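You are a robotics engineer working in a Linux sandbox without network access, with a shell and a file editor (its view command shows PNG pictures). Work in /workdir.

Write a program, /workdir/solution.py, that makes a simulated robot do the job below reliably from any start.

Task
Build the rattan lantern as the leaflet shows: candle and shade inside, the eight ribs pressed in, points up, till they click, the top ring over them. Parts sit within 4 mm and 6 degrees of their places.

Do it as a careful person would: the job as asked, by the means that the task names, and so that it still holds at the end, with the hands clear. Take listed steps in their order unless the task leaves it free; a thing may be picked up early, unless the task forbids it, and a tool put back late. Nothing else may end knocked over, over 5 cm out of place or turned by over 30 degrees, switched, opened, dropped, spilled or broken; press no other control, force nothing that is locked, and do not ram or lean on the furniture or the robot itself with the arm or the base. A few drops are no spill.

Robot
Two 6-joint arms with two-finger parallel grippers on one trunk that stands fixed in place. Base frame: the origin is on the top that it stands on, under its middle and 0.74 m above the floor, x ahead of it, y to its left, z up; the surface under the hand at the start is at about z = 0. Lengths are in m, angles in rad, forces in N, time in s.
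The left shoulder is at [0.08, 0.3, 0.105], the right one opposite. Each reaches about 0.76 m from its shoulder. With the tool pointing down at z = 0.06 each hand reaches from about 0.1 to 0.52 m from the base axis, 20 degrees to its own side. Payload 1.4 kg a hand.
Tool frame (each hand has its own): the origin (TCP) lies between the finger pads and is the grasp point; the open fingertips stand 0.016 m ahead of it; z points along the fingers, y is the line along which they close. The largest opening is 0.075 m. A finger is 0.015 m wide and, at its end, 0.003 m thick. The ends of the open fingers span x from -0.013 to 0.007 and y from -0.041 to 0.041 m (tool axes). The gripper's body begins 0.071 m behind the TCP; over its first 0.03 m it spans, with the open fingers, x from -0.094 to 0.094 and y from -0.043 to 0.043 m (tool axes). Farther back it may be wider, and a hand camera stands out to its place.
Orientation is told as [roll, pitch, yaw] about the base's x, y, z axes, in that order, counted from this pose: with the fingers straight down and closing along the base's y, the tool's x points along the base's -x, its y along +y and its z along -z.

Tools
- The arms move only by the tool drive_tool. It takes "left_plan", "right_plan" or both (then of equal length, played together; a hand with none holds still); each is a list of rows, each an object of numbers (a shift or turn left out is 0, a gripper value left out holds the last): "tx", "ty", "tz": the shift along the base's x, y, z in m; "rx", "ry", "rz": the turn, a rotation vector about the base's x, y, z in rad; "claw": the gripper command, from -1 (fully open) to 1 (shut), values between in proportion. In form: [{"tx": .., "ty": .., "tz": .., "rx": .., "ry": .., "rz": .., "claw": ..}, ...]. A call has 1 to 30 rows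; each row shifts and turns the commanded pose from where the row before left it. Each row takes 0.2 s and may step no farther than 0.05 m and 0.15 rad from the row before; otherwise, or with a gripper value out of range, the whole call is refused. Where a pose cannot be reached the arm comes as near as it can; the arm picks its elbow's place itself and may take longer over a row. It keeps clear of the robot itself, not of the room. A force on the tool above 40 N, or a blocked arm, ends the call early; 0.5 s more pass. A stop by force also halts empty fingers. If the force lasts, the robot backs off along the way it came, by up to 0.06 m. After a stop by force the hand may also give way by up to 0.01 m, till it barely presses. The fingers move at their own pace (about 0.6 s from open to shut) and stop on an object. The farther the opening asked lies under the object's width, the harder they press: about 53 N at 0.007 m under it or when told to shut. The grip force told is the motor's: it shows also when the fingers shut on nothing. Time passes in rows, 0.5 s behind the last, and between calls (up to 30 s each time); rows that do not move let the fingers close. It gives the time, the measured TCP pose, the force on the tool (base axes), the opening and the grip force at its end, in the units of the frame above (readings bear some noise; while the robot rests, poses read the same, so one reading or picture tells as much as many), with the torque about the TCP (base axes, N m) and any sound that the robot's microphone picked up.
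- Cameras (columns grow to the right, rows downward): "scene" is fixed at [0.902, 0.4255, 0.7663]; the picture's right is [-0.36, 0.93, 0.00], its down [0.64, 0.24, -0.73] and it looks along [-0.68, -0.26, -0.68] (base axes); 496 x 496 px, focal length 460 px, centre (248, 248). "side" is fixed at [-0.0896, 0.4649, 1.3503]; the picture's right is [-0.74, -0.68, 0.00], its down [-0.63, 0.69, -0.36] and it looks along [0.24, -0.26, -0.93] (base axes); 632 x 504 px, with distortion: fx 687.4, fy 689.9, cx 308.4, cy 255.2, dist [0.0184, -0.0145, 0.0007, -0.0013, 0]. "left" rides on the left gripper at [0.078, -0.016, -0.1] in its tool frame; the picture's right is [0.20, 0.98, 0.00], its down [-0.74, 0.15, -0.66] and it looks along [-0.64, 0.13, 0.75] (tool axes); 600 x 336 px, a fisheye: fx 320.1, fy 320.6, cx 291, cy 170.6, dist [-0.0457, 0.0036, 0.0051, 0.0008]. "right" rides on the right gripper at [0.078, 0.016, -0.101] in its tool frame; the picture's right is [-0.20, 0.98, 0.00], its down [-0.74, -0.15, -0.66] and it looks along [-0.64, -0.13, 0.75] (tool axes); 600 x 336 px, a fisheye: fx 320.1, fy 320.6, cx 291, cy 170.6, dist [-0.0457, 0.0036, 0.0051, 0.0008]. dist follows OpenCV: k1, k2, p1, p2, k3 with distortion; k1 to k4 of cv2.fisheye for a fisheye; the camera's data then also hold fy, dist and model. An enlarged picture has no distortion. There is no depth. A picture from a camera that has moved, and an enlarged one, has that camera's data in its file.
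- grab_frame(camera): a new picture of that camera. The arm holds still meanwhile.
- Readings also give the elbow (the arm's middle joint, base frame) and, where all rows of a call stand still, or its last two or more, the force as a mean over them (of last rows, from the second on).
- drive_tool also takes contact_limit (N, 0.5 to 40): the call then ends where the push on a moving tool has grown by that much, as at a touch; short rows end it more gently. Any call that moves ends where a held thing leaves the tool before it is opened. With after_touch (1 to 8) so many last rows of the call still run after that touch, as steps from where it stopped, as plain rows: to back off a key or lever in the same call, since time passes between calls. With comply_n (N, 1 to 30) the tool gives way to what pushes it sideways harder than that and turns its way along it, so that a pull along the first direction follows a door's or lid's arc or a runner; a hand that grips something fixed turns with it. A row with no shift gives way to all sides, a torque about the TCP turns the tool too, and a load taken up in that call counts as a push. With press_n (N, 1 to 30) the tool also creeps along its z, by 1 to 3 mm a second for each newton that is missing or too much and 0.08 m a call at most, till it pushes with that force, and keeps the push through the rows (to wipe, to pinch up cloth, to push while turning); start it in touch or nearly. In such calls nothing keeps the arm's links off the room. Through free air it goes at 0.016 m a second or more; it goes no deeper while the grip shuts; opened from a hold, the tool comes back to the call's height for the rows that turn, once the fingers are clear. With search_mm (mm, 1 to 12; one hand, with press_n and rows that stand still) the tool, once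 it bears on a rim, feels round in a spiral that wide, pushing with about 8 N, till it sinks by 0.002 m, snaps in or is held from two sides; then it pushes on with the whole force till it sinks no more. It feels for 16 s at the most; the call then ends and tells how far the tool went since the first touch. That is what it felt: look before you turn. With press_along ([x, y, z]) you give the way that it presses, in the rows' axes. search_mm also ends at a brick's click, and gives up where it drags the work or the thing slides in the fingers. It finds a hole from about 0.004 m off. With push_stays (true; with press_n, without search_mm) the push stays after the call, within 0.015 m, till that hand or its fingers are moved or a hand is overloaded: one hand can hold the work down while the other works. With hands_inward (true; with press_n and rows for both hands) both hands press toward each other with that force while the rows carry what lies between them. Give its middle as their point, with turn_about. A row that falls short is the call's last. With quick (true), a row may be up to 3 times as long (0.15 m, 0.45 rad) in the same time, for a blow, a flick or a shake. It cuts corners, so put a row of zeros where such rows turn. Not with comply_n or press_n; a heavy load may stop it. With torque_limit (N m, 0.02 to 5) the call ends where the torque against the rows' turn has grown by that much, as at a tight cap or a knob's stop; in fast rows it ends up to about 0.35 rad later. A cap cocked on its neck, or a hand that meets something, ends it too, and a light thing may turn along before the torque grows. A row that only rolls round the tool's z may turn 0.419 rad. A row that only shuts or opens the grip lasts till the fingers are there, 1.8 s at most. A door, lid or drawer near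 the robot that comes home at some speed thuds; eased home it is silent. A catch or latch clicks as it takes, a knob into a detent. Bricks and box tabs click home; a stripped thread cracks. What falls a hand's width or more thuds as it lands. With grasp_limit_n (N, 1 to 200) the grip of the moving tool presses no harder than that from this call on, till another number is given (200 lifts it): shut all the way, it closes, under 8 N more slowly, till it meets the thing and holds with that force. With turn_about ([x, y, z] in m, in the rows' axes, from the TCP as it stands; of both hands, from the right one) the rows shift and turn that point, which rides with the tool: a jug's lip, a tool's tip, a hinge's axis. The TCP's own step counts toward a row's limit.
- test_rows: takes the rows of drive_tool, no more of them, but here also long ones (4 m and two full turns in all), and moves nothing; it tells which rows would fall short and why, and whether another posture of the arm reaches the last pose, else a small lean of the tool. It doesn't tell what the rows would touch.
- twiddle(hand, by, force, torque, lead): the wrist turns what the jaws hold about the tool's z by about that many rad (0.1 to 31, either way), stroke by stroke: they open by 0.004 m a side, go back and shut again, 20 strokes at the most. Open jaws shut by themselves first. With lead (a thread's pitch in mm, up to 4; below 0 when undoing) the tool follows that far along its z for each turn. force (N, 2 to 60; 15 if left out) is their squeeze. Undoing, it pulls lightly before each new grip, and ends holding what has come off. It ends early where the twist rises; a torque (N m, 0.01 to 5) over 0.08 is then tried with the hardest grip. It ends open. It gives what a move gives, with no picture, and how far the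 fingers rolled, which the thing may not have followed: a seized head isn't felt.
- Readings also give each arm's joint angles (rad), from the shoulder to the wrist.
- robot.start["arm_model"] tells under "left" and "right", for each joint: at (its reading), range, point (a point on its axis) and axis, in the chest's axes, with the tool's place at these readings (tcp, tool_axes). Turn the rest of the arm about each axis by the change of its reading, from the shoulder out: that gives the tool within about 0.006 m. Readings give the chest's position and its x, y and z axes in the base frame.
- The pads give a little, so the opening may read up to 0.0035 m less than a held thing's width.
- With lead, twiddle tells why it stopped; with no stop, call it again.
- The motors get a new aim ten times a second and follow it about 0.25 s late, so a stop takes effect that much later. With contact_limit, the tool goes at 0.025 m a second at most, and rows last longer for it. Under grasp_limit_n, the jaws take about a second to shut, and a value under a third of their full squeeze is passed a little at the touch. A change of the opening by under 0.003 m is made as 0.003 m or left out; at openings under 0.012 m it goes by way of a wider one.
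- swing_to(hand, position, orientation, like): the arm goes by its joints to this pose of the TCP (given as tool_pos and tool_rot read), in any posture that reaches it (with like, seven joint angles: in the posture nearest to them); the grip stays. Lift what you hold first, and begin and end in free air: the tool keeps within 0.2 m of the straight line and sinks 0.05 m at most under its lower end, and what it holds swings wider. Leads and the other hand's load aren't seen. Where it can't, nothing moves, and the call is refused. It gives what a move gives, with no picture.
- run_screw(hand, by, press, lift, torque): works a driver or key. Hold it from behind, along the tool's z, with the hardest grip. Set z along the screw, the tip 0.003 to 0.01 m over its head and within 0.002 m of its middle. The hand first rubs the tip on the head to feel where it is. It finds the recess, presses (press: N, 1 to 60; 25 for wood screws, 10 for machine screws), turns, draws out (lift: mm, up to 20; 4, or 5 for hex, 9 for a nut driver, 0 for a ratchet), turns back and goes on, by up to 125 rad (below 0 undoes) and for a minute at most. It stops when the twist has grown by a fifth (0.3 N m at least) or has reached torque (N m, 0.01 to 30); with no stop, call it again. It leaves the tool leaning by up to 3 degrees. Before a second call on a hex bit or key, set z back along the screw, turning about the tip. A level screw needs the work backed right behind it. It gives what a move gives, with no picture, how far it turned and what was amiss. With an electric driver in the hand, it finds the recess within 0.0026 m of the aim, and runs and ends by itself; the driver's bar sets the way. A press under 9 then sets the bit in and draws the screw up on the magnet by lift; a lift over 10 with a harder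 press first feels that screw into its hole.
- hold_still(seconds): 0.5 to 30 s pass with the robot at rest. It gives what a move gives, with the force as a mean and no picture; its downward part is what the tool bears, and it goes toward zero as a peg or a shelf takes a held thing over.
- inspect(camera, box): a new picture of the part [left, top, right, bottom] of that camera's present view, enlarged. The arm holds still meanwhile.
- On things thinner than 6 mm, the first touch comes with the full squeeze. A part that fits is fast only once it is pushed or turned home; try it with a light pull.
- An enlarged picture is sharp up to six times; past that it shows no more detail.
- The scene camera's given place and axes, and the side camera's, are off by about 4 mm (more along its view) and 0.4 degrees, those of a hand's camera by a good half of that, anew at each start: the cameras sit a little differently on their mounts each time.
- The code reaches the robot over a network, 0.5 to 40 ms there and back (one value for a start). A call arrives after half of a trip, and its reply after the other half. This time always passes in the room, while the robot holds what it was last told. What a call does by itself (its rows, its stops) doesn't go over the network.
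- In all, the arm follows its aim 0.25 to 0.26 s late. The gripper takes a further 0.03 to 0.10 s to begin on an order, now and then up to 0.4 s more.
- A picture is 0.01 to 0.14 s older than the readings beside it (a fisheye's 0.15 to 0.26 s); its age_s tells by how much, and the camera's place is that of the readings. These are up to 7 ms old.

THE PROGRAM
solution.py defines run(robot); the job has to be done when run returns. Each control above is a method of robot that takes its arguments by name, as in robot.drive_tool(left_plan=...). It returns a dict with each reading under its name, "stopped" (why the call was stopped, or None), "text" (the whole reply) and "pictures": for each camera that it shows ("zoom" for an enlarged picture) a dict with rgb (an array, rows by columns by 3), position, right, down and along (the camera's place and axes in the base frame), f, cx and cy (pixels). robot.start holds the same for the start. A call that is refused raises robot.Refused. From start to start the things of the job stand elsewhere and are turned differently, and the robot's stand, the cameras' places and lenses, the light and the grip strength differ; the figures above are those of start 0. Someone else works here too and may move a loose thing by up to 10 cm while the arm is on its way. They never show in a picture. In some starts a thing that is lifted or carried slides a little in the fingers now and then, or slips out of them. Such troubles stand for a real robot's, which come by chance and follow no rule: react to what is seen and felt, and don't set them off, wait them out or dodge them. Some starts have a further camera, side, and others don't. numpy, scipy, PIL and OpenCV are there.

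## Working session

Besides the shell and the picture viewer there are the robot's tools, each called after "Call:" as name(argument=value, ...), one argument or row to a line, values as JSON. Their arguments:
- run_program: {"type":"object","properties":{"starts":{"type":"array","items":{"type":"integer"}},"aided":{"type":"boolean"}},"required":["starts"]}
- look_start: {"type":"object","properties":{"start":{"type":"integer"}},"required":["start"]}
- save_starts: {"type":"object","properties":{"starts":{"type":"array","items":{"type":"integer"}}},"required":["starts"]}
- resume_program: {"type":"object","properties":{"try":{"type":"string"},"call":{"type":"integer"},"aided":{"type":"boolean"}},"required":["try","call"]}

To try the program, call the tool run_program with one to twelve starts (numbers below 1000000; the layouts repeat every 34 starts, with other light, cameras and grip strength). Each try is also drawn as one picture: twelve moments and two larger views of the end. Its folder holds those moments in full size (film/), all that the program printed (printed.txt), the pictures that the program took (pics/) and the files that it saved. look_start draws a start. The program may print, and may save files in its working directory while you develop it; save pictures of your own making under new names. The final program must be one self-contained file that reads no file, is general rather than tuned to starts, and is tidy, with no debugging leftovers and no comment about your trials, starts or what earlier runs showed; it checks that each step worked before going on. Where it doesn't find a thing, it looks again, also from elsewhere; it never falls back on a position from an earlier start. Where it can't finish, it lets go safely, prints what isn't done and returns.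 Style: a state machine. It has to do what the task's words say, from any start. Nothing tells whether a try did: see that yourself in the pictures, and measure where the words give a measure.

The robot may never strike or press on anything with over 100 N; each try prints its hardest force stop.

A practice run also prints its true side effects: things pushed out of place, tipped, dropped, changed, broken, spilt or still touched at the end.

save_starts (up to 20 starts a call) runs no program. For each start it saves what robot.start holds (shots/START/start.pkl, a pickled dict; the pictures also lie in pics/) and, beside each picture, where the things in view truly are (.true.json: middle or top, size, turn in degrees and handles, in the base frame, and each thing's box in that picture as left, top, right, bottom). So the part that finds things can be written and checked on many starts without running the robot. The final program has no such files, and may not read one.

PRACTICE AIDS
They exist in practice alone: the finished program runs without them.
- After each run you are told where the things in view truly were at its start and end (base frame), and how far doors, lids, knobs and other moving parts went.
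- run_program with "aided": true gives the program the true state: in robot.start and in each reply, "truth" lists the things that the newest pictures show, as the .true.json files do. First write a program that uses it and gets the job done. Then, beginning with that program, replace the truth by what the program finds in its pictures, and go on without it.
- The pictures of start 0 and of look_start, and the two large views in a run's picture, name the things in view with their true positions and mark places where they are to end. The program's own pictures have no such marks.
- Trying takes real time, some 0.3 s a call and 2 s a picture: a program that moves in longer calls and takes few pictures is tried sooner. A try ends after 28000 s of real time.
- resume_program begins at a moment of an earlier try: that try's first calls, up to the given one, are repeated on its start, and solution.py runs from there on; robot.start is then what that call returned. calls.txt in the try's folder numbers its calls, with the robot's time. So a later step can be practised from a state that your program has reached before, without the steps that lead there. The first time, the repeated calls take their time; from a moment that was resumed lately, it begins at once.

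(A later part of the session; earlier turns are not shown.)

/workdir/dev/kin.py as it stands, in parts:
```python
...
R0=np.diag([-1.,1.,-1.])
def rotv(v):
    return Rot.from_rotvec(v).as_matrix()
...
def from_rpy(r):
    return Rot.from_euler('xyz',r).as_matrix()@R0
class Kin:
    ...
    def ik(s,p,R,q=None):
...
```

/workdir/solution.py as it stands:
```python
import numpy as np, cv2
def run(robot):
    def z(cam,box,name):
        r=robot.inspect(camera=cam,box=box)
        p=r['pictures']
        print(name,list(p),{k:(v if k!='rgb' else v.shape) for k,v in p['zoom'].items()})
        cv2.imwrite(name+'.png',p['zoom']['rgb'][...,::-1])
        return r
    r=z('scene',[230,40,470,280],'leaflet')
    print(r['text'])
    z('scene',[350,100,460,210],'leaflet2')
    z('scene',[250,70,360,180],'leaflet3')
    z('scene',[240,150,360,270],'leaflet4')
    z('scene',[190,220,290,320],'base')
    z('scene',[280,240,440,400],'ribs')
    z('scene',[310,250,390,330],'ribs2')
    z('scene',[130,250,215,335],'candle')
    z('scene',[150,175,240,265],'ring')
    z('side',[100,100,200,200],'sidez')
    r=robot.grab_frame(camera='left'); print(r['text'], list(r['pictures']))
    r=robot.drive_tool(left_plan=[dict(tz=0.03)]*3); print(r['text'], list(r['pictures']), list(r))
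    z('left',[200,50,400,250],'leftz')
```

Call:
save_starts(
  starts=[34,35,36,46,53,62,63,100,1001,2002,3003,4004,50005,60006,70007,80008,900009,123456,234567,345678],
)

```text
shots/34: start.pkl, pics/000_scene.true.json, pics/000_right.true.json, pics/000_left.true.json, pics/000_side.true.json
shots/35: start.pkl, pics/000_scene.true.json, pics/000_right.true.json, pics/000_left.true.json, pics/000_side.true.json
shots/36: start.pkl, pics/000_scene.true.json, pics/000_right.true.json, pics/000_left.true.json, pics/000_side.true.json
shots/46: start.pkl, pics/000_scene.true.json, pics/000_right.true.json, pics/000_left.true.json, pics/000_side.true.json
shots/53: start.pkl, pics/000_scene.true.json, pics/000_right.true.json, pics/000_left.true.json, pics/000_side.true.json
shots/62: start.pkl, pics/000_scene.true.json, pics/000_right.true.json, pics/000_left.true.json, pics/000_side.true.json
shots/63: start.pkl, pics/000_scene.true.json, pics/000_right.true.json, pics/000_left.true.json, pics/000_side.true.json
shots/100: start.pkl, pics/000_scene.true.json, pics/000_right.true.json, pics/000_left.true.json, pics/000_side.true.json
shots/1001: start.pkl, pics/000_scene.true.json, pics/000_right.true.json, pics/000_left.true.json, pics/000_side.true.json
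shots/2002: start.pkl, pics/000_scene.true.json, pics/000_right.true.json, pics/000_left.true.json, pics/000_side.true.json
shots/3003: start.pkl, pics/000_scene.true.json, pics/000_right.true.json, pics/000_left.true.json, pics/000_side.true.json
shots/4004: start.pkl, pics/000_scene.true.json, pics/000_right.true.json, pics/000_left.true.json, pics/000_side.true.json
shots/50005: start.pkl, pics/000_scene.true.json, pics/000_right.true.json, pics/000_left.true.json, pics/000_side.true.json
shots/60006: start.pkl, pics/000_scene.true.json, pics/000_right.true.json, pics/000_left.true.json, pics/000_side.true.json
shots/70007: start.pkl, pics/000_scene.true.json, pics/000_right.true.json, pics/000_left.true.json, pics/000_side.true.json
shots/80008: start.pkl, pics/000_scene.true.json, pics/000_right.true.json, pics/000_left.true.json, pics/000_side.true.json
shots/900009: start.pkl, pics/000_scene.true.json, pics/000_right.true.json, pics/000_left.true.json, pics/000_side.true.json
shots/123456: start.pkl, pics/000_scene.true.json, pics/000_right.true.json, pics/000_left.true.json, pics/000_side.true.json
shots/234567: start.pkl, pics/000_scene.true.json, pics/000_right.true.json, pics/000_left.true.json, pics/000_side.true.json
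shots/345678: start.pkl, pics/000_scene.true.json, pics/000_right.true.json, pics/000_left.true.json, pics/000_side.true.json
```

```bash
cd /workdir; cat > dev/t2.py <<'E'
import sys; sys.path.insert(0,'dev')
from kin import *
import pickle,os,cv2,json
S=sorted(int(x) for x in os.listdir('shots'))
np.set_printoptions(precision=3,suppress=True,linewidth=200)
for s in S:
    st=pickle.load(open(f'shots/{s}/start.pkl','rb'))
    P=st['pictures']
    R=from_rpy(st['left_tool_rot']); c=P['left']
    if s<8 or s>33: print(s,s%34,'sc',P['scene']['position'],P['scene']['f'],'side',P['side']['position'],P['side']['f'],P['side']['rgb'].shape[:2],P['side'].get('model'),'hand',R.T@(c['position']-st['left_tool_pos']),R.T@c['along'],c['f'],c['rgb'].shape[:2],c.get('model'))
ims=[]
for s in [19,28,29,12]:
    st=pickle.load(open(f'shots/{s}/start.pkl','rb'))
    P=st['pictures']
    ims.append(np.hstack([cv2.resize(P['side']['rgb'],(421,336)),P['right']['rgb'],P['left']['rgb']]))
    t=json.load(open(f'shots/{s}/pics/000_side.true.json'))
    print(s,[(x['centre'],x['tilt']) for x in t['things'] if x['name']=='cane rib'], st['right_tool_pos'],st['right_tool_rot'],st['right_force'])
cv2.imwrite('v/a.png',np.vstack(ims)[...,::-1])
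E
python3 dev/t2.py
```

```text
0 0 sc [0.902 0.425 0.766] 460.4 side [-0.09   0.465  1.35 ] 687.4 (504, 632) radial hand [ 0.078 -0.015 -0.101] [-0.644  0.133  0.753] 320.1 (336, 600) fisheye
1 1 sc [1.144 0.332 1.028] 634.9 side [-0.091 -0.003  1.043] 579.5 (504, 632) radial hand [ 0.079 -0.017 -0.101] [-0.643  0.132  0.754] 320.1 (336, 600) fisheye
2 2 sc [0.346 0.695 0.871] 462.6 side [-0.234  0.81   0.502] 615.3 (504, 632) radial hand [ 0.078 -0.017 -0.101] [-0.641  0.136  0.755] 320.1 (336, 600) fisheye
3 3 sc [-0.474  0.99   1.482] 681.4 side [0.142 1.096 0.328] 687.4 (504, 632) radial hand [ 0.077 -0.016 -0.101] [-0.642  0.133  0.755] 320.1 (336, 600) fisheye
4 4 sc [-0.255  0.906  1.045] 671.5 side [-0.689  1.331  0.844] 687.4 (504, 632) radial hand [ 0.078 -0.016 -0.101] [-0.644  0.134  0.754] 320.1 (336, 600) fisheye
5 5 sc [1.237 0.57  0.796] 655.5 side [-0.451  1.054  0.629] 687.4 (504, 632) radial hand [ 0.077 -0.016 -0.101] [-0.641  0.132  0.756] 320.1 (336, 600) fisheye
6 6 sc [-0.772  1.409  1.542] 681.4 side [-0.395  1.039  0.685] 687.4 (504, 632) radial hand [ 0.079 -0.016 -0.101] [-0.643  0.134  0.754] 320.1 (336, 600) fisheye
7 7 sc [-0.093  0.023  0.631] 208.5 side [0.149 1.005 0.468] 669.7 (504, 632) radial hand [ 0.077 -0.016 -0.101] [-0.642  0.135  0.754] 320.1 (336, 600) fisheye
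34 0 sc [0.327 0.75  0.853] 456.7 side [-0.395 -1.874  0.607] 687.4 (504, 632) radial hand [ 0.079 -0.016 -0.101] [-0.645  0.133  0.753] 320.1 (336, 600) fisheye
35 1 sc [0.905 0.211 0.789] 450.3 side [-0.053  0.003  1.057] 577.9 (504, 632) radial hand [ 0.078 -0.016 -0.101] [-0.643  0.132  0.755] 320.1 (336, 600) fisheye
36 2 sc [0.888 0.475 0.704] 478.7 side [-0.564  1.004  0.533] 687.4 (504, 632) radial hand [ 0.079 -0.017 -0.101] [-0.642  0.134  0.754] 320.1 (336, 600) fisheye
46 12 sc [-0.138  0.373  0.865] 501.5 side [-0.214  1.035  0.429] 687.4 (504, 632) radial hand [ 0.077 -0.016 -0.101] [-0.643  0.132  0.754] 320.1 (336, 600) fisheye
53 19 sc [1.25  0.76  1.322] 681.4 side [-0.26  -1.384  0.637] 687.4 (504, 632) radial hand [ 0.079 -0.016 -0.101] [-0.643  0.134  0.754] 320.1 (336, 600) fisheye
62 28 sc [-0.355  0.851  0.906] 681.4 side [-0.19   0.191  1.333] 687.4 (504, 632) radial hand [ 0.079 -0.017 -0.101] [-0.642  0.135  0.754] 320.1 (336, 600) fisheye
63 29 sc [ 0.329 -0.609  0.732] 500.9 side [-0.087 -1.086  0.472] 687.4 (504, 632) radial hand [ 0.079 -0.015 -0.101] [-0.643  0.132  0.754] 320.1 (336, 600) fisheye
100 32 sc [0.961 0.45  0.673] 470.9 side [-0.105 -1.002  0.565] 687.4 (504, 632) radial hand [ 0.079 -0.016 -0.101] [-0.643  0.134  0.754] 320.1 (336, 600) fisheye
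1001 15 sc [1.107 0.007 1.074] 674.0 side [ 0.078 -0.761  0.386] 647.0 (504, 632) radial hand [ 0.079 -0.015 -0.101] [-0.643  0.133  0.754] 320.1 (336, 600) fisheye
2002 30 sc [1.524 0.342 1.277] 681.4 side [ 0.022 -0.121  1.072] 552.8 (504, 632) radial hand [ 0.078 -0.017 -0.101] [-0.642  0.132  0.756] 320.1 (336, 600) fisheye
3003 11 sc [0.937 0.253 0.778] 449.8 side [-0.339  0.752  0.493] 604.6 (504, 632) radial hand [ 0.079 -0.017 -0.101] [-0.644  0.134  0.753] 320.1 (336, 600) fisheye
4004 26 sc [-0.203 -0.38   0.843] 522.5 side [1.073 0.388 0.528] 558.1 (504, 632) radial hand [ 0.077 -0.016 -0.101] [-0.641  0.133  0.755] 320.1 (336, 600) fisheye
50005 25 sc [0.881 0.467 0.81 ] 449.7 side [-0.405 -1.339  0.531] 687.4 (504, 632) radial hand [ 0.078 -0.015 -0.101] [-0.644  0.133  0.754] 320.1 (336, 600) fisheye
60006 30 sc [-0.236 -0.337  0.847] 547.7 side [-0.45  -1.871  0.656] 687.4 (504, 632) radial hand [ 0.078 -0.015 -0.101] [-0.644  0.133  0.754] 320.1 (336, 600) fisheye
70007 1 sc [ 1.376 -0.193  1.344] 681.4 side [ 0.076 -0.763  0.346] 660.2 (504, 632) radial hand [ 0.079 -0.016 -0.101] [-0.642  0.134  0.755] 320.1 (336, 600) fisheye
80008 6 sc [0.864 0.511 0.721] 494.3 side [-0.144 -1.01   0.498] 687.4 (504, 632) radial hand [ 0.079 -0.016 -0.101] [-0.643  0.134  0.754] 320.1 (336, 600) fisheye
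123456 2 sc [0.934 0.435 0.668] 466.5 side [-0.324  1.106  0.696] 687.4 (504, 632) radial hand [ 0.079 -0.017 -0.101] [-0.643  0.133  0.754] 320.1 (336, 600) fisheye
234567 1 sc [-0.319  0.637  1.216] 681.4 side [1.037 0.311 0.552] 560.3 (504, 632) radial hand [ 0.078 -0.015 -0.101] [-0.643  0.134  0.754] 320.1 (336, 600) fisheye
345678 0 sc [0.971 0.417 0.685] 456.0 side [-0.251  0.845  0.405] 630.8 (504, 632) radial hand [ 0.078 -0.015 -0.101] [-0.643  0.133  0.754] 320.1 (336, 600) fisheye
900009 29 sc [-0.12   0.449  0.875] 478.9 side [-0.261 -0.99   0.586] 687.4 (504, 632) radial hand [ 0.079 -0.017 -0.101] [-0.643  0.134  0.754] 320.1 (336, 600) fisheye
19 [([0.285, -0.09, 0.084], 0), ([0.285, -0.145, 0.084], 0), ([0.285, -0.2, 0.084], 0), ([0.281, -0.261, 0.084], 7), ([0.37, -0.09, 0.084], 0), ([0.37, -0.145, 0.084], 0), ([0.37, -0.2, 0.084], 0), ([0.37, -0.255, 0.084], 0)] [0.3989, -0.2979, 0.1307] [0.003, -0.003, -0.002] [-0.1, -0.1, -0.6]
28 [([0.285, -0.14, 0.084], 0), ([0.285, -0.195, 0.084], 0), ([0.279, -0.257, 0.083], 9), ([0.292, -0.312, 0.083], 9), ([0.37, -0.14, 0.084], 0), ([0.37, -0.195, 0.084], 0), ([0.372, -0.256, 0.084], 6), ([0.37, -0.305, 0.084], 0)] [0.3977, -0.2978, 0.1306] [0.004, 0.002, -0.002] [-0.8, -0.2, 0.0]
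29 [([0.285, -0.14, 0.084], 0), ([0.285, -0.195, 0.084], 0), ([0.279, -0.257, 0.083], 9), ([0.292, -0.312, 0.083], 9), ([0.37, -0.14, 0.084], 0), ([0.37, -0.195, 0.084], 0), ([0.37, -0.25, 0.084], 0), ([0.37, -0.305, 0.084], 0)] [0.3986, -0.2992, 0.1306] [-0.002, -0.004, 0.001] [0.0, 1.1, -0.5]
12 [([0.285, -0.34, 0.084], 0), ([0.285, -0.395, 0.084], 0), ([0.285, -0.45, 0.084], 0), ([0.285, -0.505, 0.084], 0), ([0.37, -0.34, 0.084], 0), ([0.37, -0.395, 0.084], 0), ([0.37, -0.45, 0.084], 0), ([0.37, -0.505, 0.084], 0)] [0.1593, -0.5383, 0.1309] [0.0, -0.002, -0.002] [0.4, -0.5, -0.6]
```

View /workdir/v/a.png

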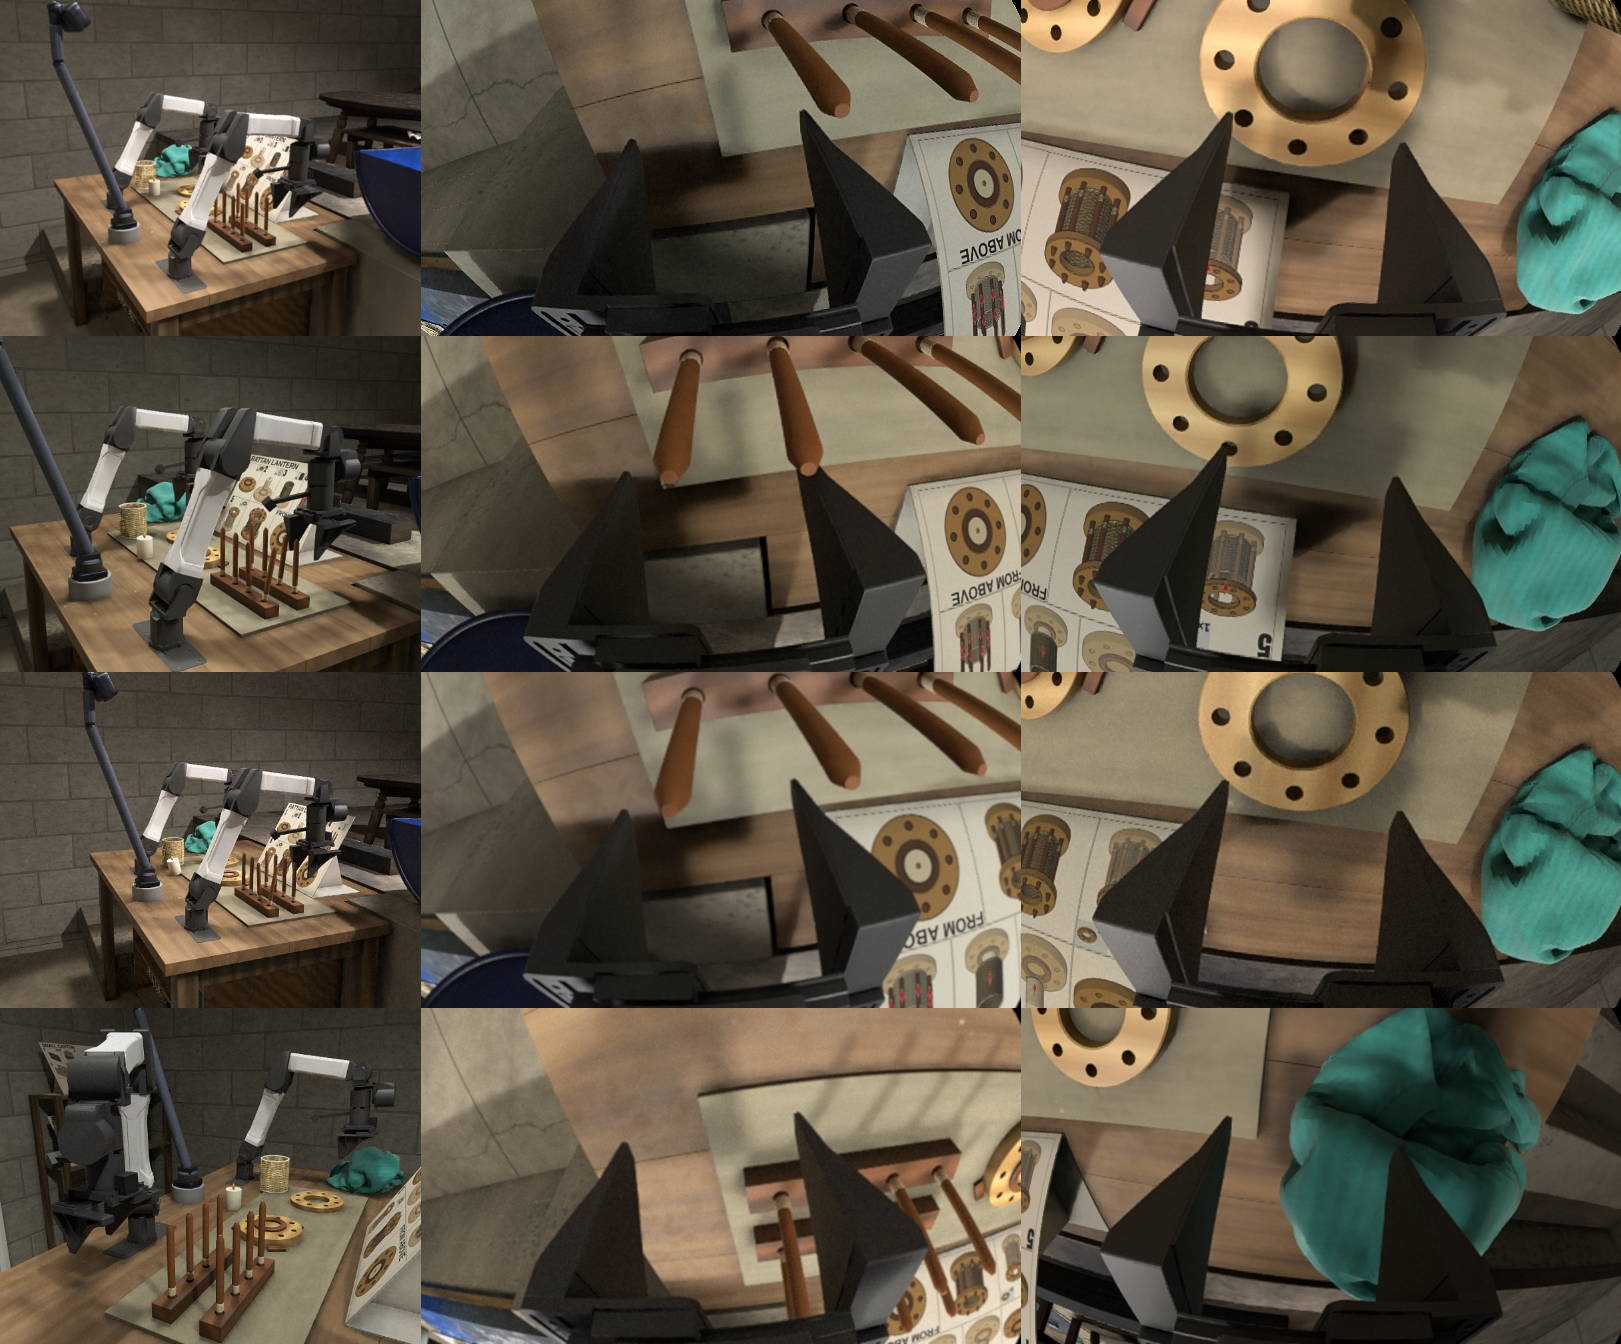

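```bash
cd /workdir; cat > dev/e1.py <<'E'
import pickle, cv2
LOG=[]
def strip(r): return {k:v for k,v in r.items() if k not in('pictures','text','truth')}
def to_rpy(R): return Rot.from_matrix(R@R0.T).as_euler('xyz')
def pose(az,tilt,roll=0):
    return rotv([0,0,az])@rotv([0,-tilt,0])@rotv([0,0,roll])@R0
def run(robot):
    st=robot.start
    def z(cam,p,half,name):
        c=st['pictures'][cam]; d=np.array(p)-c['position']
        u=c['cx']+c['f']*(d@c['right'])/(d@c['along']); v=c['cy']+c['f']*(d@c['down'])/(d@c['along']); h=half*c['f']/(d@c['along'])
        r=robot.inspect(camera=cam,box=[int(u-h),int(v-h),int(u+h),int(v+h)])
        cv2.imwrite(name+'.png',r['pictures']['zoom']['rgb'][...,::-1])
    z('scene',[.4,.3,.2],.13,'g1'); z('side',[.4,-.3,.2],.13,'g2')
    def d(rows,tag,**k):
        r=robot.drive_tool(right_plan=rows,**k); LOG.append((tag,rows,strip(r)))
        print(tag,r['t'],r['right_tool_pos'],r['right_tool_rot'],r['right_joint angles'],r['right_force'],r['stopped'])
        return r
    d([{}],'zero');d([{}],'zero')
    p=[0.36,-0.3,0.24];R=pose(0,np.radians(30))
    r=robot.swing_to(hand='right',position=p,orientation=list(to_rpy(R))); print(r['text']); LOG.append(('swing',(p,R),strip(r)))
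    d([{}],'zero');d([{}],'zero')
    for ax in ['tx','ty','tz']:
        for s in [1]*8+[-1]*12+[1]*4:
            d([{ax:0.001*s}],ax+str(s))
    for ax in ['rx','ry','rz']:
        for s in [1]*5+[-1]*8+[1]*3:
            d([{ax:0.01*s}],ax+str(s))
    r=robot.hold_still(seconds=5); print(r['right_tool_pos'],r['right_joint angles'])
    for ax in ['tx','ty','tz']:
        for s in [1,-1,-1,1]:
            d([{ax:0.015*s}]*2,ax+str(s*30))
    pickle.dump((strip(st),LOG),open('log.pkl','wb'))
E
cat dev/kin.py dev/e1.py > solution.py
```

```text
(no output)
```

Call:
run_program(
  starts=[17],
)

```text
start 17: the program ran to its end; ended at 110 s after 140 calls; force stops 0; side effects: none; picture: runs/005_start17/film.png
truly, at the start (base frame, m): battery candle middle [0.196, 0.197, 0.047], turned -23.0 degrees; woven shade middle [0.267, 0.508, 0.062], turned -45.0 degrees; top ring middle [0.402, 0.314, 0.017], turned 92.0 degrees; cane rib middle [0.285, -0.04, 0.084], turned -90.0 degrees; cane rib middle [0.285, -0.095, 0.084], turned -90.0 degrees; cane rib middle [0.285, -0.15, 0.084], turned -90.0 degrees; cane rib middle [0.285, -0.205, 0.084], turned -90.0 degrees; cane rib middle [0.37, -0.04, 0.084], turned -90.0 degrees; cane rib middle [0.37, -0.095, 0.084], turned -90.0 degrees; cane rib middle [0.37, -0.15, 0.084], turned -90.0 degrees; cane rib middle [0.37, -0.205, 0.084], turned -90.0 degrees; lantern base middle [0.32, 0.15, 0.024], turned -90.0 degrees; lantern work board middle [0.34, 0.15, 0.018], turned -90.0 degrees; leaflet middle [0.607, 0.096, 0.133], turned -93.0 degrees; teal work t-shirt middle [0.466, 0.698, 0.046], its own corners (two of the hem, then the upper outer ends) [[0.509, 0.797, 0.002], [0.49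, 0.765, 0.002], [0.426, 0.795, 0.031], [0.44, 0.794, 0.004]], the middle of its top edge [0.445, 0.64, 0.079], 12% lying open
truly, at the end (base frame, m): battery candle middle [0.196, 0.197, 0.047], turned -23.0 degrees; woven shade middle [0.267, 0.508, 0.062], turned -45.0 degrees; top ring middle [0.402, 0.314, 0.017], turned 92.0 degrees; cane rib middle [0.285, -0.04, 0.084], turned -90.0 degrees; cane rib middle [0.285, -0.095, 0.084], turned -90.0 degrees; cane rib middle [0.285, -0.15, 0.084], turned -90.0 degrees; cane rib middle [0.285, -0.205, 0.084], turned -90.0 degrees; cane rib middle [0.37, -0.04, 0.084], turned -90.0 degrees; cane rib middle [0.37, -0.095, 0.084], turned -90.0 degrees; cane rib middle [0.37, -0.15, 0.084], turned -90.0 degrees; cane rib middle [0.37, -0.205, 0.084], turned -90.0 degrees; lantern base middle [0.32, 0.15, 0.024], turned -90.0 degrees; lantern work board middle [0.34, 0.15, 0.018], turned -90.0 degrees; leaflet middle [0.607, 0.096, 0.133], turned -93.0 degrees; teal work t-shirt middle [0.466, 0.698, 0.046], its own corners (two of the hem, then the upper outer ends) [[0.509, 0.797, 0.002], [0.49, 0.765, 0.002], [0.426, 0.795, 0.031], [0.44, 0.794, 0.004]], the middle of its top edge [0.445, 0.64, 0.079], 12% lying open
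27, 0.0] [0.0, -0.127, 0.0, 1.517, 1.225, 1.569, 0.0] [0.6, -1.0, 0.7] None
rz-1 89.3 [0.3594, -0.2999, 0.2399] [0.004, -0.525, -0.005] [-0.002, -0.127, 0.0, 1.517, 1.225, 1.569, 0.003] [0.0, 0.3, -0.6] None
rz-1 90.0 [0.3593, -0.2993, 0.24] [0.005, -0.525, -0.023] [0.002, -0.127, 0.0, 1.517, 1.225, 1.578, 0.023] [-0.6, -0.5, 0.6] None
rz-1 90.8 [0.3597, -0.2991, 0.2401] [0.0, -0.522, -0.026] [0.007, -0.12, 0.0, 1.51, 1.232, 1.587, 0.03] [-1.2, -0.5, -1.1] None
rz1 91.5 [0.3594, -0.2996, 0.2401] [0.0, -0.522, -0.021] [0.003, -0.122, 0.0, 1.51, 1.232, 1.583, 0.021] [-0.4, 0.2, -0.5] None
rz1 92.2 [0.3594, -0.2999, 0.2401] [-0.002, -0.522, -0.014] [0.003, -0.122, 0.0, 1.51, 1.232, 1.58, 0.014] [0.0, 0.6, -0.2] None
rz1 93.0 [0.3596, -0.3004, 0.24] [-0.002, -0.522, -0.003] [0.002, -0.122, 0.0, 1.51, 1.232, 1.576, 0.005] [-0.3, 0.7, 0.3] None
[0.3596, -0.3005, 0.24] [0.002, -0.122, 0.0, 1.51, 1.232, 1.576, 0.005]
tx30 99.5 [0.3887, -0.2996, 0.2398] [-0.003, -0.518, -0.002] [0.003, -0.012, 0.0, 1.41, 1.225, 1.576, 0.003] [-2.6, 0.4, -2.0] None
tx-30 100.4 [0.3602, -0.3005, 0.2403] [-0.002, -0.526, -0.003] [0.0, -0.122, 0.0, 1.51, 1.229, 1.574, 0.003] [1.4, -0.7, 1.4] None
tx-30 101.3 [0.3299, -0.301, 0.2399] [-0.002, -0.524, -0.003] [-0.002, -0.23, 0.0, 1.599, 1.248, 1.574, 0.002] [0.2, -0.1, 0.7] None
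tx30 102.3 [0.3587, -0.301, 0.2396] [-0.002, -0.519, -0.003] [-0.002, -0.124, 0.0, 1.513, 1.232, 1.574, 0.002] [-1.6, 0.7, -1.6] None
ty30 103.2 [0.3595, -0.2705, 0.24] [0.0, -0.522, 0.0] [0.115, -0.115, 0.0, 1.506, 1.232, 1.627, 0.099] [-0.6, -0.6, -0.4] None
ty-30 104.1 [0.3601, -0.3015, 0.2396] [-0.002, -0.52, -0.005] [-0.003, -0.12, 0.0, 1.511, 1.229, 1.574, 0.002] [-0.6, 0.3, -1.1] None
ty-30 105.1 [0.3599, -0.3305, 0.2392] [-0.003, -0.522, -0.005] [-0.117, -0.115, 0.0, 1.51, 1.229, 1.518, -0.098] [-0.8, 0.9, -0.3] None
ty30 106.0 [0.3601, -0.3007, 0.2399] [0.0, -0.522, 0.0] [-0.003, -0.12, 0.0, 1.511, 1.23, 1.569, -0.002] [0.7, 0.1, 1.0] None
tz30 107.0 [0.3607, -0.3004, 0.2702] [0.002, -0.525, 0.0] [-0.003, -0.063, 0.0, 1.323, 1.356, 1.567, -0.003] [-1.9, 0.1, -2.6] None
tz-30 107.9 [0.3604, -0.3006, 0.2396] [0.001, -0.52, 0.0] [-0.003, -0.119, 0.0, 1.508, 1.23, 1.567, -0.003] [0.5, 0.1, 0.2] None
tz-30 108.8 [0.3594, -0.3003, 0.2106] [0.001, -0.52, 0.002] [-0.002, -0.162, 0.0, 1.67, 1.114, 1.567, -0.003] [1.2, 0.4, 0.8] None
tz30 109.8 [0.3599, -0.2997, 0.2399] [0.002, -0.525, 0.002] [0.0, -0.126, 0.0, 1.517, 1.225, 1.569, -0.002] [-1.6, -0.7, -1.1] None
```

```bash
cd /workdir; ls runs; R=$(ls -d runs/* | tail -1); head -28 $R/printed.txt; python3 - <<E
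import sys; sys.path.insert(0,'dev')
from kin import *
import pickle,cv2
np.set_printoptions(precision=1,suppress=True,linewidth=200)
st,L=pickle.load(open('$R/log.pkl','rb'))
K=Kin(st,'right')
p=None
for tag,rows,r in L:
    if tag=='swing': p=np.array(rows[0]);R=rows[1]
    elif p is None: continue
    else:
        for w in rows:
            p=p+[w.get(k,0) for k in('tx','ty','tz')]; R=rotv([w.get(k,0) for k in('rx','ry','rz')])@R
    qc=K.ik(p,R)[0]; qm=np.array(r['right_joint angles'])[K.J]
    qm2=K.ik(np.array(r['right_tool_pos']),from_rpy(r['right_tool_rot']),qm)[0]
    print(tag,(np.array(r['right_tool_pos'])-p)*1000,(qm-qc)*1000,np.array(r['right_force']))
cv2.imwrite('v/a.png',np.hstack([cv2.resize(cv2.imread('$R/g%d.png'%i),(600,600)) for i in(1,2)]))
E
```

```text
003_start17
005_start17
zero 0.9 [0.3983, -0.2977, 0.1308] [0.003, -0.001, -0.002] [0.005, 0.435, 0.0, 1.271, 1.435, 1.567, 0.005] [0.4, -0.4, 0.1] None
zero 1.6 [0.3983, -0.2977, 0.1308] [0.003, -0.001, -0.002] [0.005, 0.435, 0.0, 1.271, 1.435, 1.567, 0.005] [0.4, -0.2, 0.5] None
t: 2.7
left_tool_pos: [0.3965, 0.2978, 0.132]
left_tool_rot: [-0.002, 0.005, 0.002]
left_force: [0.2, -0.5, 1.3]
left_torque: [0.04, -0.02, -0.02]
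left_grip_width: 0.0751
left_grip_force: 0.1
left_joint angles: [0.003, 0.435, 0.0, 1.267, 1.445, 1.569, 0.007]
left_elbow: [0.191, 0.2989, 0.3449]
right_tool_pos: [0.36, -0.2993, 0.2392]
right_tool_rot: [0.002, -0.522, -0.002]
right_force: [1.2, 0.1, 2.4]
right_torque: [0.02, 0.02, 0.05]
right_grip_width: 0.0751
right_grip_force: 0.1
right_joint angles: [0.002, -0.12, 0.0, 1.513, 1.229, 1.571, 0.003]
right_elbow: [0.0482, -0.3001, 0.3669]
chest position: [-0.0, 0.0001, 0.1049]
chest axes: [[1.0, -0.0001, 0.0], [0.0001, 1.0, 0.0], [0.0, 0.0, 1.0]]
zero 3.5 [0.3601, -0.2998, 0.2396] [0.002, -0.522, -0.003] [0.0, -0.122, 0.0, 1.513, 1.229, 1.571, 0.003] [-0.2, -0.1, -0.2] None
zero 4.2 [0.3601, -0.2998, 0.2396] [0.002, -0.522, -0.003] [0.0, -0.122, 0.0, 1.513, 1.229, 1.571, 0.003] [-0.4, -0.5, -0.1] None
tx1 5.0 [0.3604, -0.2998, 0.2393] [0.002, -0.522, -0.003] [0.0, -0.12, 0.0, 1.513, 1.227, 1.571, 0.003] [-1.1, -0.5, -1.1] None
tx1 5.7 [0.3609, -0.2997, 0.2389] [0.002, -0.522, -0.002] [0.0, -0.119, 0.0, 1.513, 1.225, 1.571, 0.003] [0.1, -0.1, -0.8] None
tx1 6.4 [0.3622, -0.2995, 0.2393] [0.002, -0.524, -0.002] [0.002, -0.115, 0.0, 1.51, 1.223, 1.571, 0.003] [0.2, -1.0, -0.2] None
tx1 7.2 [0.3629, -0.2996, 0.239] [0.002, -0.522, -0.002] [0.002, -0.112, 0.0, 1.506, 1.225, 1.571, 0.003] [-0.7, -0.1, -0.8] None
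tx1 7.9 [0.3634, -0.2993, 0.2388] [0.002, -0.522, -0.002] [0.002, -0.11, 0.0, 1.506, 1.223, 1.571, 0.003] [-0.8, 0.2, -0.6] None
swing [ 0.   0.7 -0.8] [2.3 2.2 1.2 0.6 0.4 3.4] [1.2 0.1 2.4]
zero [ 0.1  0.2 -0.4] [0.3 0.2 1.2 0.6 0.4 3.4] [-0.2 -0.1 -0.2]
zero [ 0.1  0.2 -0.4] [0.3 0.2 1.2 0.6 0.4 3.4] [-0.4 -0.5 -0.1]
tx1 [-0.6  0.2 -0.7] [ 0.3 -1.4  4.4 -0.9  0.4  3.4] [-1.1 -0.5 -1.1]
tx1 [-1.1  0.3 -1.1] [ 0.3 -4.   7.5 -2.4  0.4  3.4] [ 0.1 -0.1 -0.8]
tx1 [-0.8  0.5 -0.7] [ 2.3 -3.7  7.7 -4.   0.4  3.4] [ 0.2 -1.  -0.2]
tx1 [-1.1  0.4 -1. ] [ 2.3 -4.3  6.8 -1.5  0.4  3.4] [-0.7 -0.1 -0.8]
tx1 [-1.6  0.7 -1.2] [ 2.3 -5.9 10.  -3.1  0.4  3.4] [-0.8  0.2 -0.6]
tx1 [-0.1  0.  -0.5] [ 0.3 -2.6  4.2 -3.6  0.4  2.3] [-0.9 -0.1 -0.5]
tx1 [-0.6  0.8 -0.4] [ 2.3 -2.2  6.5 -3.2  0.4  2.3] [-0.2  0.1 -0.2]
tx1 [ 0.   0.  -0.6] [ 0.3 -0.9  4.7 -2.8  0.4  2.3] [-1.1  0.2 -1.1]
tx-1 [ 0.8  0.3 -0.6] [ 2.3  2.8  1.5 -3.2  0.4  2.3] [ 0.1 -0.5  0.2]
tx-1 [ 0.5  0.8 -0.5] [ 3.3  1.4  3.2 -3.6  0.4  2.3] [-0.1  0.4  0.2]
tx-1 [ 1.   0.6 -0.7] [ 2.3  3.1  1.  -4.1  0.4  2.4] [ 1.3 -0.1  1. ]
tx-1 [0.7 0.5 0.4] [ 2.3  1.7 -2.2 -1.5  0.4  3.4] [1.3 0.4 0.6]
tx-1 [0.5 0.5 0.8] [ 2.3 -0.7 -1.3 -2.   0.4  3.4] [1.1 0.6 0.8]
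tx-1 [0.3 0.5 0.9] [ 2.3 -0.  -1.5 -0.4  0.4  3.4] [-0.1  0.7  0.5]
tx-1 [1.3 0.5 0.9] [ 2.3  3.6 -4.6 -0.9  0.4  3.4] [0.4 0.3 0.3]
tx-1 [0.6 0.7 0. ] [ 2.3  2.2 -0.8 -1.4  0.4  3.4] [ 1.  -0.6  0.7]
tx-1 [0.1 0.6 0. ] [ 2.3 -1.2  2.1 -1.9  0.4  3.4] [0.6 0.1 2. ]
tx-1 [0.5 1.3 0. ] [ 3.3  0.4  0.1 -2.5  2.4  3.4] [ 1.  -0.3  0. ]
tx-1 [1.5 1.1 0.1] [ 3.3  4.  -3.  -3.   2.4  3.4] [0.3 0.3 0.7]
tx-1 [1.3 0.3 0.2] [ 0.3  2.6 -0.  -3.6  0.4  2.4] [ 1.  -0.4  0.8]
tx1 [0.3 0.3 0.2] [ 0.3 -1.   3.  -3.   2.4  3.4] [0.9 0.9 0. ]
tx1 [-0.7 -0.5 -0.5] [-1.7 -3.6  6.1 -2.5  0.4  2.4] [-0.5 -0.6  1. ]
tx1 [ 0.1 -0.2  0.4] [-1.7 -1.2  0.1 -1.9  0.4  2.4] [-1.7  0.8 -1.5]
tx1 [ 0.  -0.3 -0.6] [-1.7 -1.8  3.2 -3.4  0.4  2.4] [-0.7  0.2  0.2]
ty1 [-0.1  0.2 -0.6] [ 1.4 -1.8  3.2 -3.4  0.4 -0. ] [ 0.4  0.9 -0.3]
ty1 [-0.1 -0.6  0.2] [-2.5 -1.8  1.3 -1.4 -1.5 -3.4] [-0.4 -0.5 -1. ]
ty1 [0.4 0.2 0.1] [ 0.6  0.1 -0.7 -1.4 -0.5 -0.8] [-0.9 -0.9 -0.7]
ty1 [0.  0.  0.3] [-1.4  0.1 -0.6 -1.5 -2.5 -3.2] [ 0.1 -0.7 -0.6]
ty1 [ 0.7 -0.5  0.3] [-2.3  2.  -1.6 -1.5 -2.4 -2.6] [ 1.5  0.3 -0.1]
ty1 [ 0.7 -0.5  0.2] [-2.2  1.9 -1.5 -1.5 -1.4 -3. ] [0.4 0.4 0.9]
ty1 [ 0.6 -0.3  0.2] [-3.1  1.8 -1.4 -1.5 -1.3 -2.4] [ 0.4 -0.1  1.4]
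ty1 [ 0.5 -0.6  0.4] [-3.   1.7 -1.3 -1.6 -1.3 -2.8] [-0.1 -0.7  1. ]
ty-1 [0.5 0.4 0.4] [ 0.9  1.8 -1.4 -1.5  0.7  0.6] [ 1.1 -0.4  0.9]
ty-1 [0.1 0.3 0.4] [ 0.8 -0.1 -0.5 -1.5  0.6  3. ] [1.9 0.6 0.2]
ty-1 [0.2 0.  0.2] [ 1.7  0.  -0.6 -1.5  2.6  4.4] [-0.5  0.2 -0.5]
ty-1 [0.1 0.  0.6] [ 1.6 -1.9 -0.6 -1.5  4.5  5.8] [0.3 0.1 0.4]
ty-1 [ 0.1 -0.4 -0.1] [ 0.6  0.1  1.3 -1.4  4.5  4.2] [-1.2 -0.1 -1.1]
ty-1 [ 0.1  0.3 -0.1] [ 4.5 -1.8  1.3 -1.4  6.5  5.6] [0.7 0.2 0.2]
ty-1 [ 0.2  0.5 -0.1] [ 3.4  0.2  1.2 -1.4  7.4  6. ] [ 1.6  1.1 -0.1]
ty-1 [ 0.2  1.1 -0.2] [ 7.3  0.2  1.2 -1.4  7.4  7.4] [0.2 0.  0.2]
ty-1 [1.  1.1 1.2] [ 6.3  2.2 -5.7  0.6  7.3  8.8] [-1.3 -0.3 -0.3]
ty-1 [0.4 0.9 0.1] [ 6.2  2.2 -0.7  0.6  7.3  9.2] [ 0.6 -0.3  0.4]
ty-1 [0.2 0.5 0. ] [ 3.1  2.1 -0.7  0.6  6.3  7.5] [0.8 0.5 0.2]
ty-1 [ 0.4 -0.3  0.7] [ 2.   2.1 -3.6  0.5  4.2  4.9] [-0.6  0.1 -0.3]
ty1 [-0.2 -0.7 -0.3] [ 0.1  0.1  1.3 -1.4  2.3  1.5] [0.3 0.6 0.6]
ty1 [ 0.1 -0.6  0.5] [-0.8  0.2 -1.7  0.6  0.3  0.2] [-1.1  0.6 -1.5]
ty1 [ 0.1 -1.   0.6] [-2.7  0.2 -0.7  0.6  0.3 -1.2] [ 0.2  0.  -0.6]
ty1 [ 0.3 -0.4  0.7] [-1.7  0.2 -0.8  0.6 -1.6 -1.6] [ 0.5 -1.   0.1]
tz1 [ 0.5 -0.3  0.6] [-1.7  0.6 -2.  -2.5 -1.6 -2.6] [-0.2 -0.7 -2. ]
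tz1 [ 1.1 -0.3  0.2] [-1.7 -0.1  2.8 -6.7 -1.6 -1.6] [-1.2  0.7 -0.2]
tz1 [ 0.9 -0.6  0.3] [-1.7  0.3  1.6 -4.8 -1.6 -2.6] [ 0.3 -0.3 -1.3]
tz1 [ 0.2 -0.1  0.3] [-1.7 -3.4  2.4 -2.  -1.6 -1.6] [-0.1 -0.1 -0.9]
tz1 [ 0.5 -0.1  0.3] [ 0.3 -1.1  1.3 -3.1 -1.6 -1.6] [-0.9  0.1 -1. ]
tz1 [ 0.5  0.  -0.7] [ 0.3 -2.8  7.2 -7.3 -1.6 -1.6] [-0.7 -0.6 -0.8]
tz1 [ 0.4  0.1 -0.8] [ 0.3 -1.6  6.1 -6.5 -1.6  0.4] [-0.7 -0.5 -1.2]
tz1 [ 0.9  0.4 -0.5] [ 0.3 -1.3  6.  -6.6 -1.6  0.4] [-1.4 -0.3 -1. ]
tz-1 [ 0.1  0.1 -0.7] [ 0.3 -1.6  4.1 -2.5 -1.6  0.4] [ 0.5 -0.7  0.6]
tz-1 [ 0.   0.4 -0.9] [ 0.3  0.2  3.2 -2.3 -1.6  0.4] [ 0.5 -0.2  0.7]
tz-1 [-0.4  0.6 -0.4] [ 2.3  0.9  1.3  1.9 -1.6  2.4] [1.  0.7 1.3]
tz-1 [-0.9  0.7 -0.5] [ 2.3 -1.4  2.4  3.   0.4  2.4] [0.3 0.3 0.4]
tz-1 [-0.2  0.2 -0.7] [0.3 0.3 2.6 0.2 0.4 2.4] [ 1.1 -0.4  0.9]
tz-1 [-0.9  0.8 -0.2] [ 2.3 -0.1  0.8  4.3  0.4  2.4] [-0.1  0.5  1.9]
tz-1 [-0.2  0.8 -0.4] [ 3.3  0.6  2.  -0.5  0.4  2.4] [ 1.2 -0.2  0.9]
tz-1 [-0.5  1.   0.3] [ 3.3  2.2 -1.8  3.6  0.4  2.4] [-0.3  0.   0.2]
tz-1 [-0.5  0.8 -0.3] [ 2.3 -0.2  0.5  2.7  0.4  2.4] [ 0.4 -0.2  1.3]
tz-1 [-0.6  0.3 -0.4] [ 0.3 -0.6  1.8  1.8  0.4  2.4] [ 0.  -0.4  0. ]
tz-1 [-0.3  1.3  0.2] [ 3.3  1.  -1.9  3.9  0.4  3.4] [1.2 0.6 1. ]
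tz-1 [-0.3  0.8 -0.2] [ 2.3  1.6 -0.5  3.   0.4  3.4] [0.6 0.1 1.1]
tz1 [-0.2  0.3 -0.6] [ 0.3 -0.   3.1 -1.1  0.4  3.4] [ 0.9  0.3 -0.9]
tz1 [ 0.   0.5 -1.1] [ 2.3 -1.6  7.8 -5.2  0.4  3.4] [ 0.6  0.7 -1.3]
tz1 [0.  0.1 0. ] [ 0.3 -2.2  2.5 -4.3  0.4  2.4] [-0.2  0.7 -1. ]
tz1 [0.7 0.2 0.4] [ 2.3 -1.8  1.2 -3.4  0.4  2.4] [-0.1  0.  -1.3]
rx1 [ 0.1  0.6 -0.4] [ 4.9 -1.8  5.2 -3.4  5.3  3. ] [-1.1 -0.1 -1. ]
rx1 [-0.2 -0.4 -0.5] [ 1.4 -4.9  6.2 -5.4  5.2  1.6] [0.4 0.  0.7]
rx1 [-0.2  0.  -0.7] [ 0.9 -4.   6.1 -5.5  1.1  4.3] [1.  1.1 1.7]
rx1 [-0.1 -0.2  0.3] [ 3.4  1.9 -4.   3.5  8.   4.9] [-0.3 -0.4 -1.4]
rx1 [-0.8  0.1 -0.8] [ 2.9 -4.2  5.9 -1.5  3.9  0.6] [0.7 0.5 0.5]
rx-1 [-0.6  0.4 -1.1] [ 2.4 -4.1  8.  -5.5 -1.   0.9] [-1.1 -0.2 -1.4]
rx-1 [ 0.5 -0.1  0. ] [-1.1  0.   1.1 -3.5 -2.9  0.3] [-1.8 -0.4 -0.9]
rx-1 [0.8 0.3 0.2] [ 1.4  2.1 -0.8 -3.4 -1.8 -0.4] [-0.5 -0.5 -0.7]
rx-1 [0.7 0.  0.2] [-0.1  0.2 -0.8 -3.4 -3.7 -1. ] [ 0.  -0.3 -0.5]
rx-1 [ 0.7 -0.1  0.2] [-1.7  0.2 -0.8 -1.4 -4.6 -1.6] [1.1 0.5 0.6]
rx-1 [ 0.7 -0.2  0.2] [-3.2  0.2 -0.8 -1.4 -4.5 -2.3] [ 0.1 -0.2 -0.6]
rx-1 [0.9 0.3 0.3] [-0.7  2.1 -1.8 -1.4 -6.5 -2.9] [ 0.1 -0.4  0.2]
rx-1 [0.8 0.  0.4] [-2.2  2.1 -1.9 -1.4 -2.4  1.4] [-1.3  0.5  0.5]
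rx1 [ 0.4 -0.1  0.5] [ 1.3  2.1 -3.8  1.6  2.5  2.1] [-1.1 -0.7 -2.1]
rx1 [ 0.5 -0.3  0.3] [ 0.8  2.2 -1.8 -1.4  2.5  2.7] [-0.1  0.1  0.3]
rx1 [0.3 0.2 0.5] [ 5.3  3.2 -5.8  3.6 10.4  5.4] [ 0.3  0.8 -1.4]
ry1 [ 0.8  0.  -0.2] [ 2.3 -2.5  6.1 -8.6  3.4  5.4] [-0.3  0.5 -0.3]
ry1 [ 0.5 -0.1  0.1] [ 2.3 -3.1  6.  -8.9  3.4  3.4] [-1.4  1.3 -0.3]
ry1 [ 0.3 -0.4  0.5] [-1.7 -0.9  1.  -1.1  0.4  0.4] [ 0.  -0.2 -0.8]
ry1 [ 0.  -0.1 -0.2] [-1.7 -3.6  6.  -5.3  0.4  2.4] [-1.   1.  -1.3]
ry1 [ 0.3  0.  -0.1] [-1.7  0.6  2.  -1.6  0.4  2.4] [-0.2  0.2  0.1]
ry-1 [ 0.   0.3 -0.4] [ 2.3 -2.6  4.  -3.3  2.4  2.4] [-0.3  0.2  1. ]
ry-1 [-0.1  0.2 -0.1] [ 0.3 -0.9  2.  -1.1  2.4  2.4] [0.1 0.6 1.7]
ry-1 [-0.7  0.2 -0.8] [ 2.3 -3.1  6.  -1.9  2.4  2.4] [ 1.2 -0.6  1.1]
ry-1 [-0.1  0.7 -0.3] [ 2.3  2.5 -2.9  3.4  2.4  2.4] [0.3 0.6 0.6]
ry-1 [-0.9  0.6 -0.8] [ 3.3  2.2 -0.8  3.6  2.4  2.4] [ 1.1 -0.2  0.3]
ry-1 [-1.   0.4 -0.1] [ 2.3  2.8 -5.6  8.8  2.4  2.4] [0.6 0.2 1.1]
ry-1 [-0.8  0.7 -0.5] [3.3 0.5 0.6 4.  3.4 2.4] [ 0.1 -0.6  0.6]
ry-1 [-0.5  0.2 -0.2] [ 2.3  1.  -1.2  4.2  2.4  2.4] [1.1 0.3 1.3]
ry1 [-0.4 -0.1  0.3] [ 0.3 -6.5  7.6 -7.   2.4  2.4] [-0.4  1.2 -0.4]
ry1 [ 0.4 -0.1  0.5] [-1.7 -6.2  5.4 -8.2  0.4  2.4] [-0.9 -0.4 -0.2]
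ry1 [ 0.6  0.7 -0.1] [ 3.3 -1.8  3.2 -6.4  5.4  3.4] [-2.6 -0.7 -1.3]
rz1 [ 0.2  0.  -0.1] [ 2.1 -3.8  5.3 -6.5  6.3  5.5] [0.3 0.8 1. ]
rz1 [ 0.3 -0.1 -0.1] [ 1.9 -3.9  5.3 -6.6  5.1  3.7] [0.1 0.9 0.1]
rz1 [ 0.  -0.1  0. ] [ 0.6 -2.   3.4 -3.7  2.   0.9] [ 0.3 -0.5  1.6]
rz1 [-0.2  0.4 -0.2] [ 4.4 -4.1  5.6 -3.9  5.9 10.1] [ 0.   0.5 -0.3]
rz1 [-0.5  0.8 -0.1] [ 4.2 -4.3  5.8 -4.2  3.8  2.3] [0.8 0.6 0.7]
rz-1 [-0.4  0.9 -0.2] [ 4.4 -4.1  5.6 -3.9  2.9  1.1] [ 0.7 -0.4 -0.5]
rz-1 [0.2 0.3 0.5] [ 2.6 -2.  -0.6 -1.7  2.   0.9] [-0.5  0.7 -2.1]
rz-1 [0.1 0.8 0.1] [ 1.9 -1.9  1.3 -1.6 -1.9 -2.3] [ 0.  -0.2  0.4]
rz-1 [0.  0.4 1.4] [ 0.1 -1.8 -1.7  0.5 -2.7 -3.5] [-1.   0.3 -1.3]
rz-1 [-0.8  0.5  0.1] [ 0.3 -4.8  5.2 -3.4 -1.6  0.4] [ 0.6 -1.   0.7]
rz-1 [-0.6  0.1 -0.1] [-3.4 -4.8  5.3 -3.4 -7.5 -6.8] [ 0.   0.3 -0.6]
rz-1 [-0.7  0.7  0. ] [-1.2 -4.9  5.3 -3.5 -4.4  3. ] [-0.6 -0.5  0.6]
rz-1 [-0.3  0.9  0.1] [ 2.   2.1 -1.6  3.3 -1.3 -0.2] [-1.2 -0.5 -1.1]
rz1 [-0.6  0.4  0.1] [-0.2  0.1 -1.7  3.5  0.6  1. ] [-0.4  0.2 -0.5]
rz1 [-0.6  0.1  0.1] [ 1.6  0.2 -1.7  3.6  3.5  4.2] [ 0.   0.6 -0.2]
rz1 [-0.4 -0.4  0. ] [ 2.3  0.2 -1.8  3.6  5.4  5.4] [-0.3  0.7  0.3]
tx30 [-1.3  0.4 -0.2] [ 3.3 -0.4  0.4  5.1  5.4  3.3] [-2.6  0.4 -2. ]
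tx-30 [ 0.2 -0.5  0.3] [ 0.3  0.2 -1.8  0.6  3.4  3.4] [ 1.4 -0.7  1.4]
tx-30 [-0.1 -1.  -0.1] [-1.6 -1.1  2.  -1.9  3.4  2.4] [ 0.2 -0.1  0.7]
tx30 [-1.3 -1.  -0.4] [-1.7 -1.8  1.2  3.6  3.4  2.4] [-1.6  0.7 -1.6]
ty30 [-0.5 -0.5  0. ] [-1.8  0.   0.9  1.1 -2.1 -2.2] [-0.6 -0.6 -0.4]
ty-30 [ 0.1 -1.5 -0.4] [-2.7  2.2 -0.8  0.6  3.4  2.4] [-0.6  0.3 -1.1]
ty-30 [-0.1 -0.5 -0.8] [ 0.5 -0.1  5.  -1.9  5.8  3.9] [-0.8  0.9 -0.3]
ty30 [ 0.1 -0.7 -0.1] [-2.7  2.2 -0.8  1.6 -1.6 -1.6] [0.7 0.1 1. ]
tz30 [ 0.7 -0.4  0.2] [-2.7  1.8 -3.2 -0.6 -3.6 -2.6] [-1.9  0.1 -2.6]
tz-30 [ 0.4 -0.6 -0.4] [-2.7  3.2 -3.8  1.6 -3.6 -2.6] [0.5 0.1 0.2]
tz-30 [-0.6 -0.3  0.6] [-1.7  1.3 -3.5  6.3 -3.6 -2.6] [1.2 0.4 0.8]
tz30 [-0.1  0.3 -0.1] [ 0.3 -3.8  5.2 -3.4 -1.6 -1.6] [-1.6 -0.7 -1.1]
```

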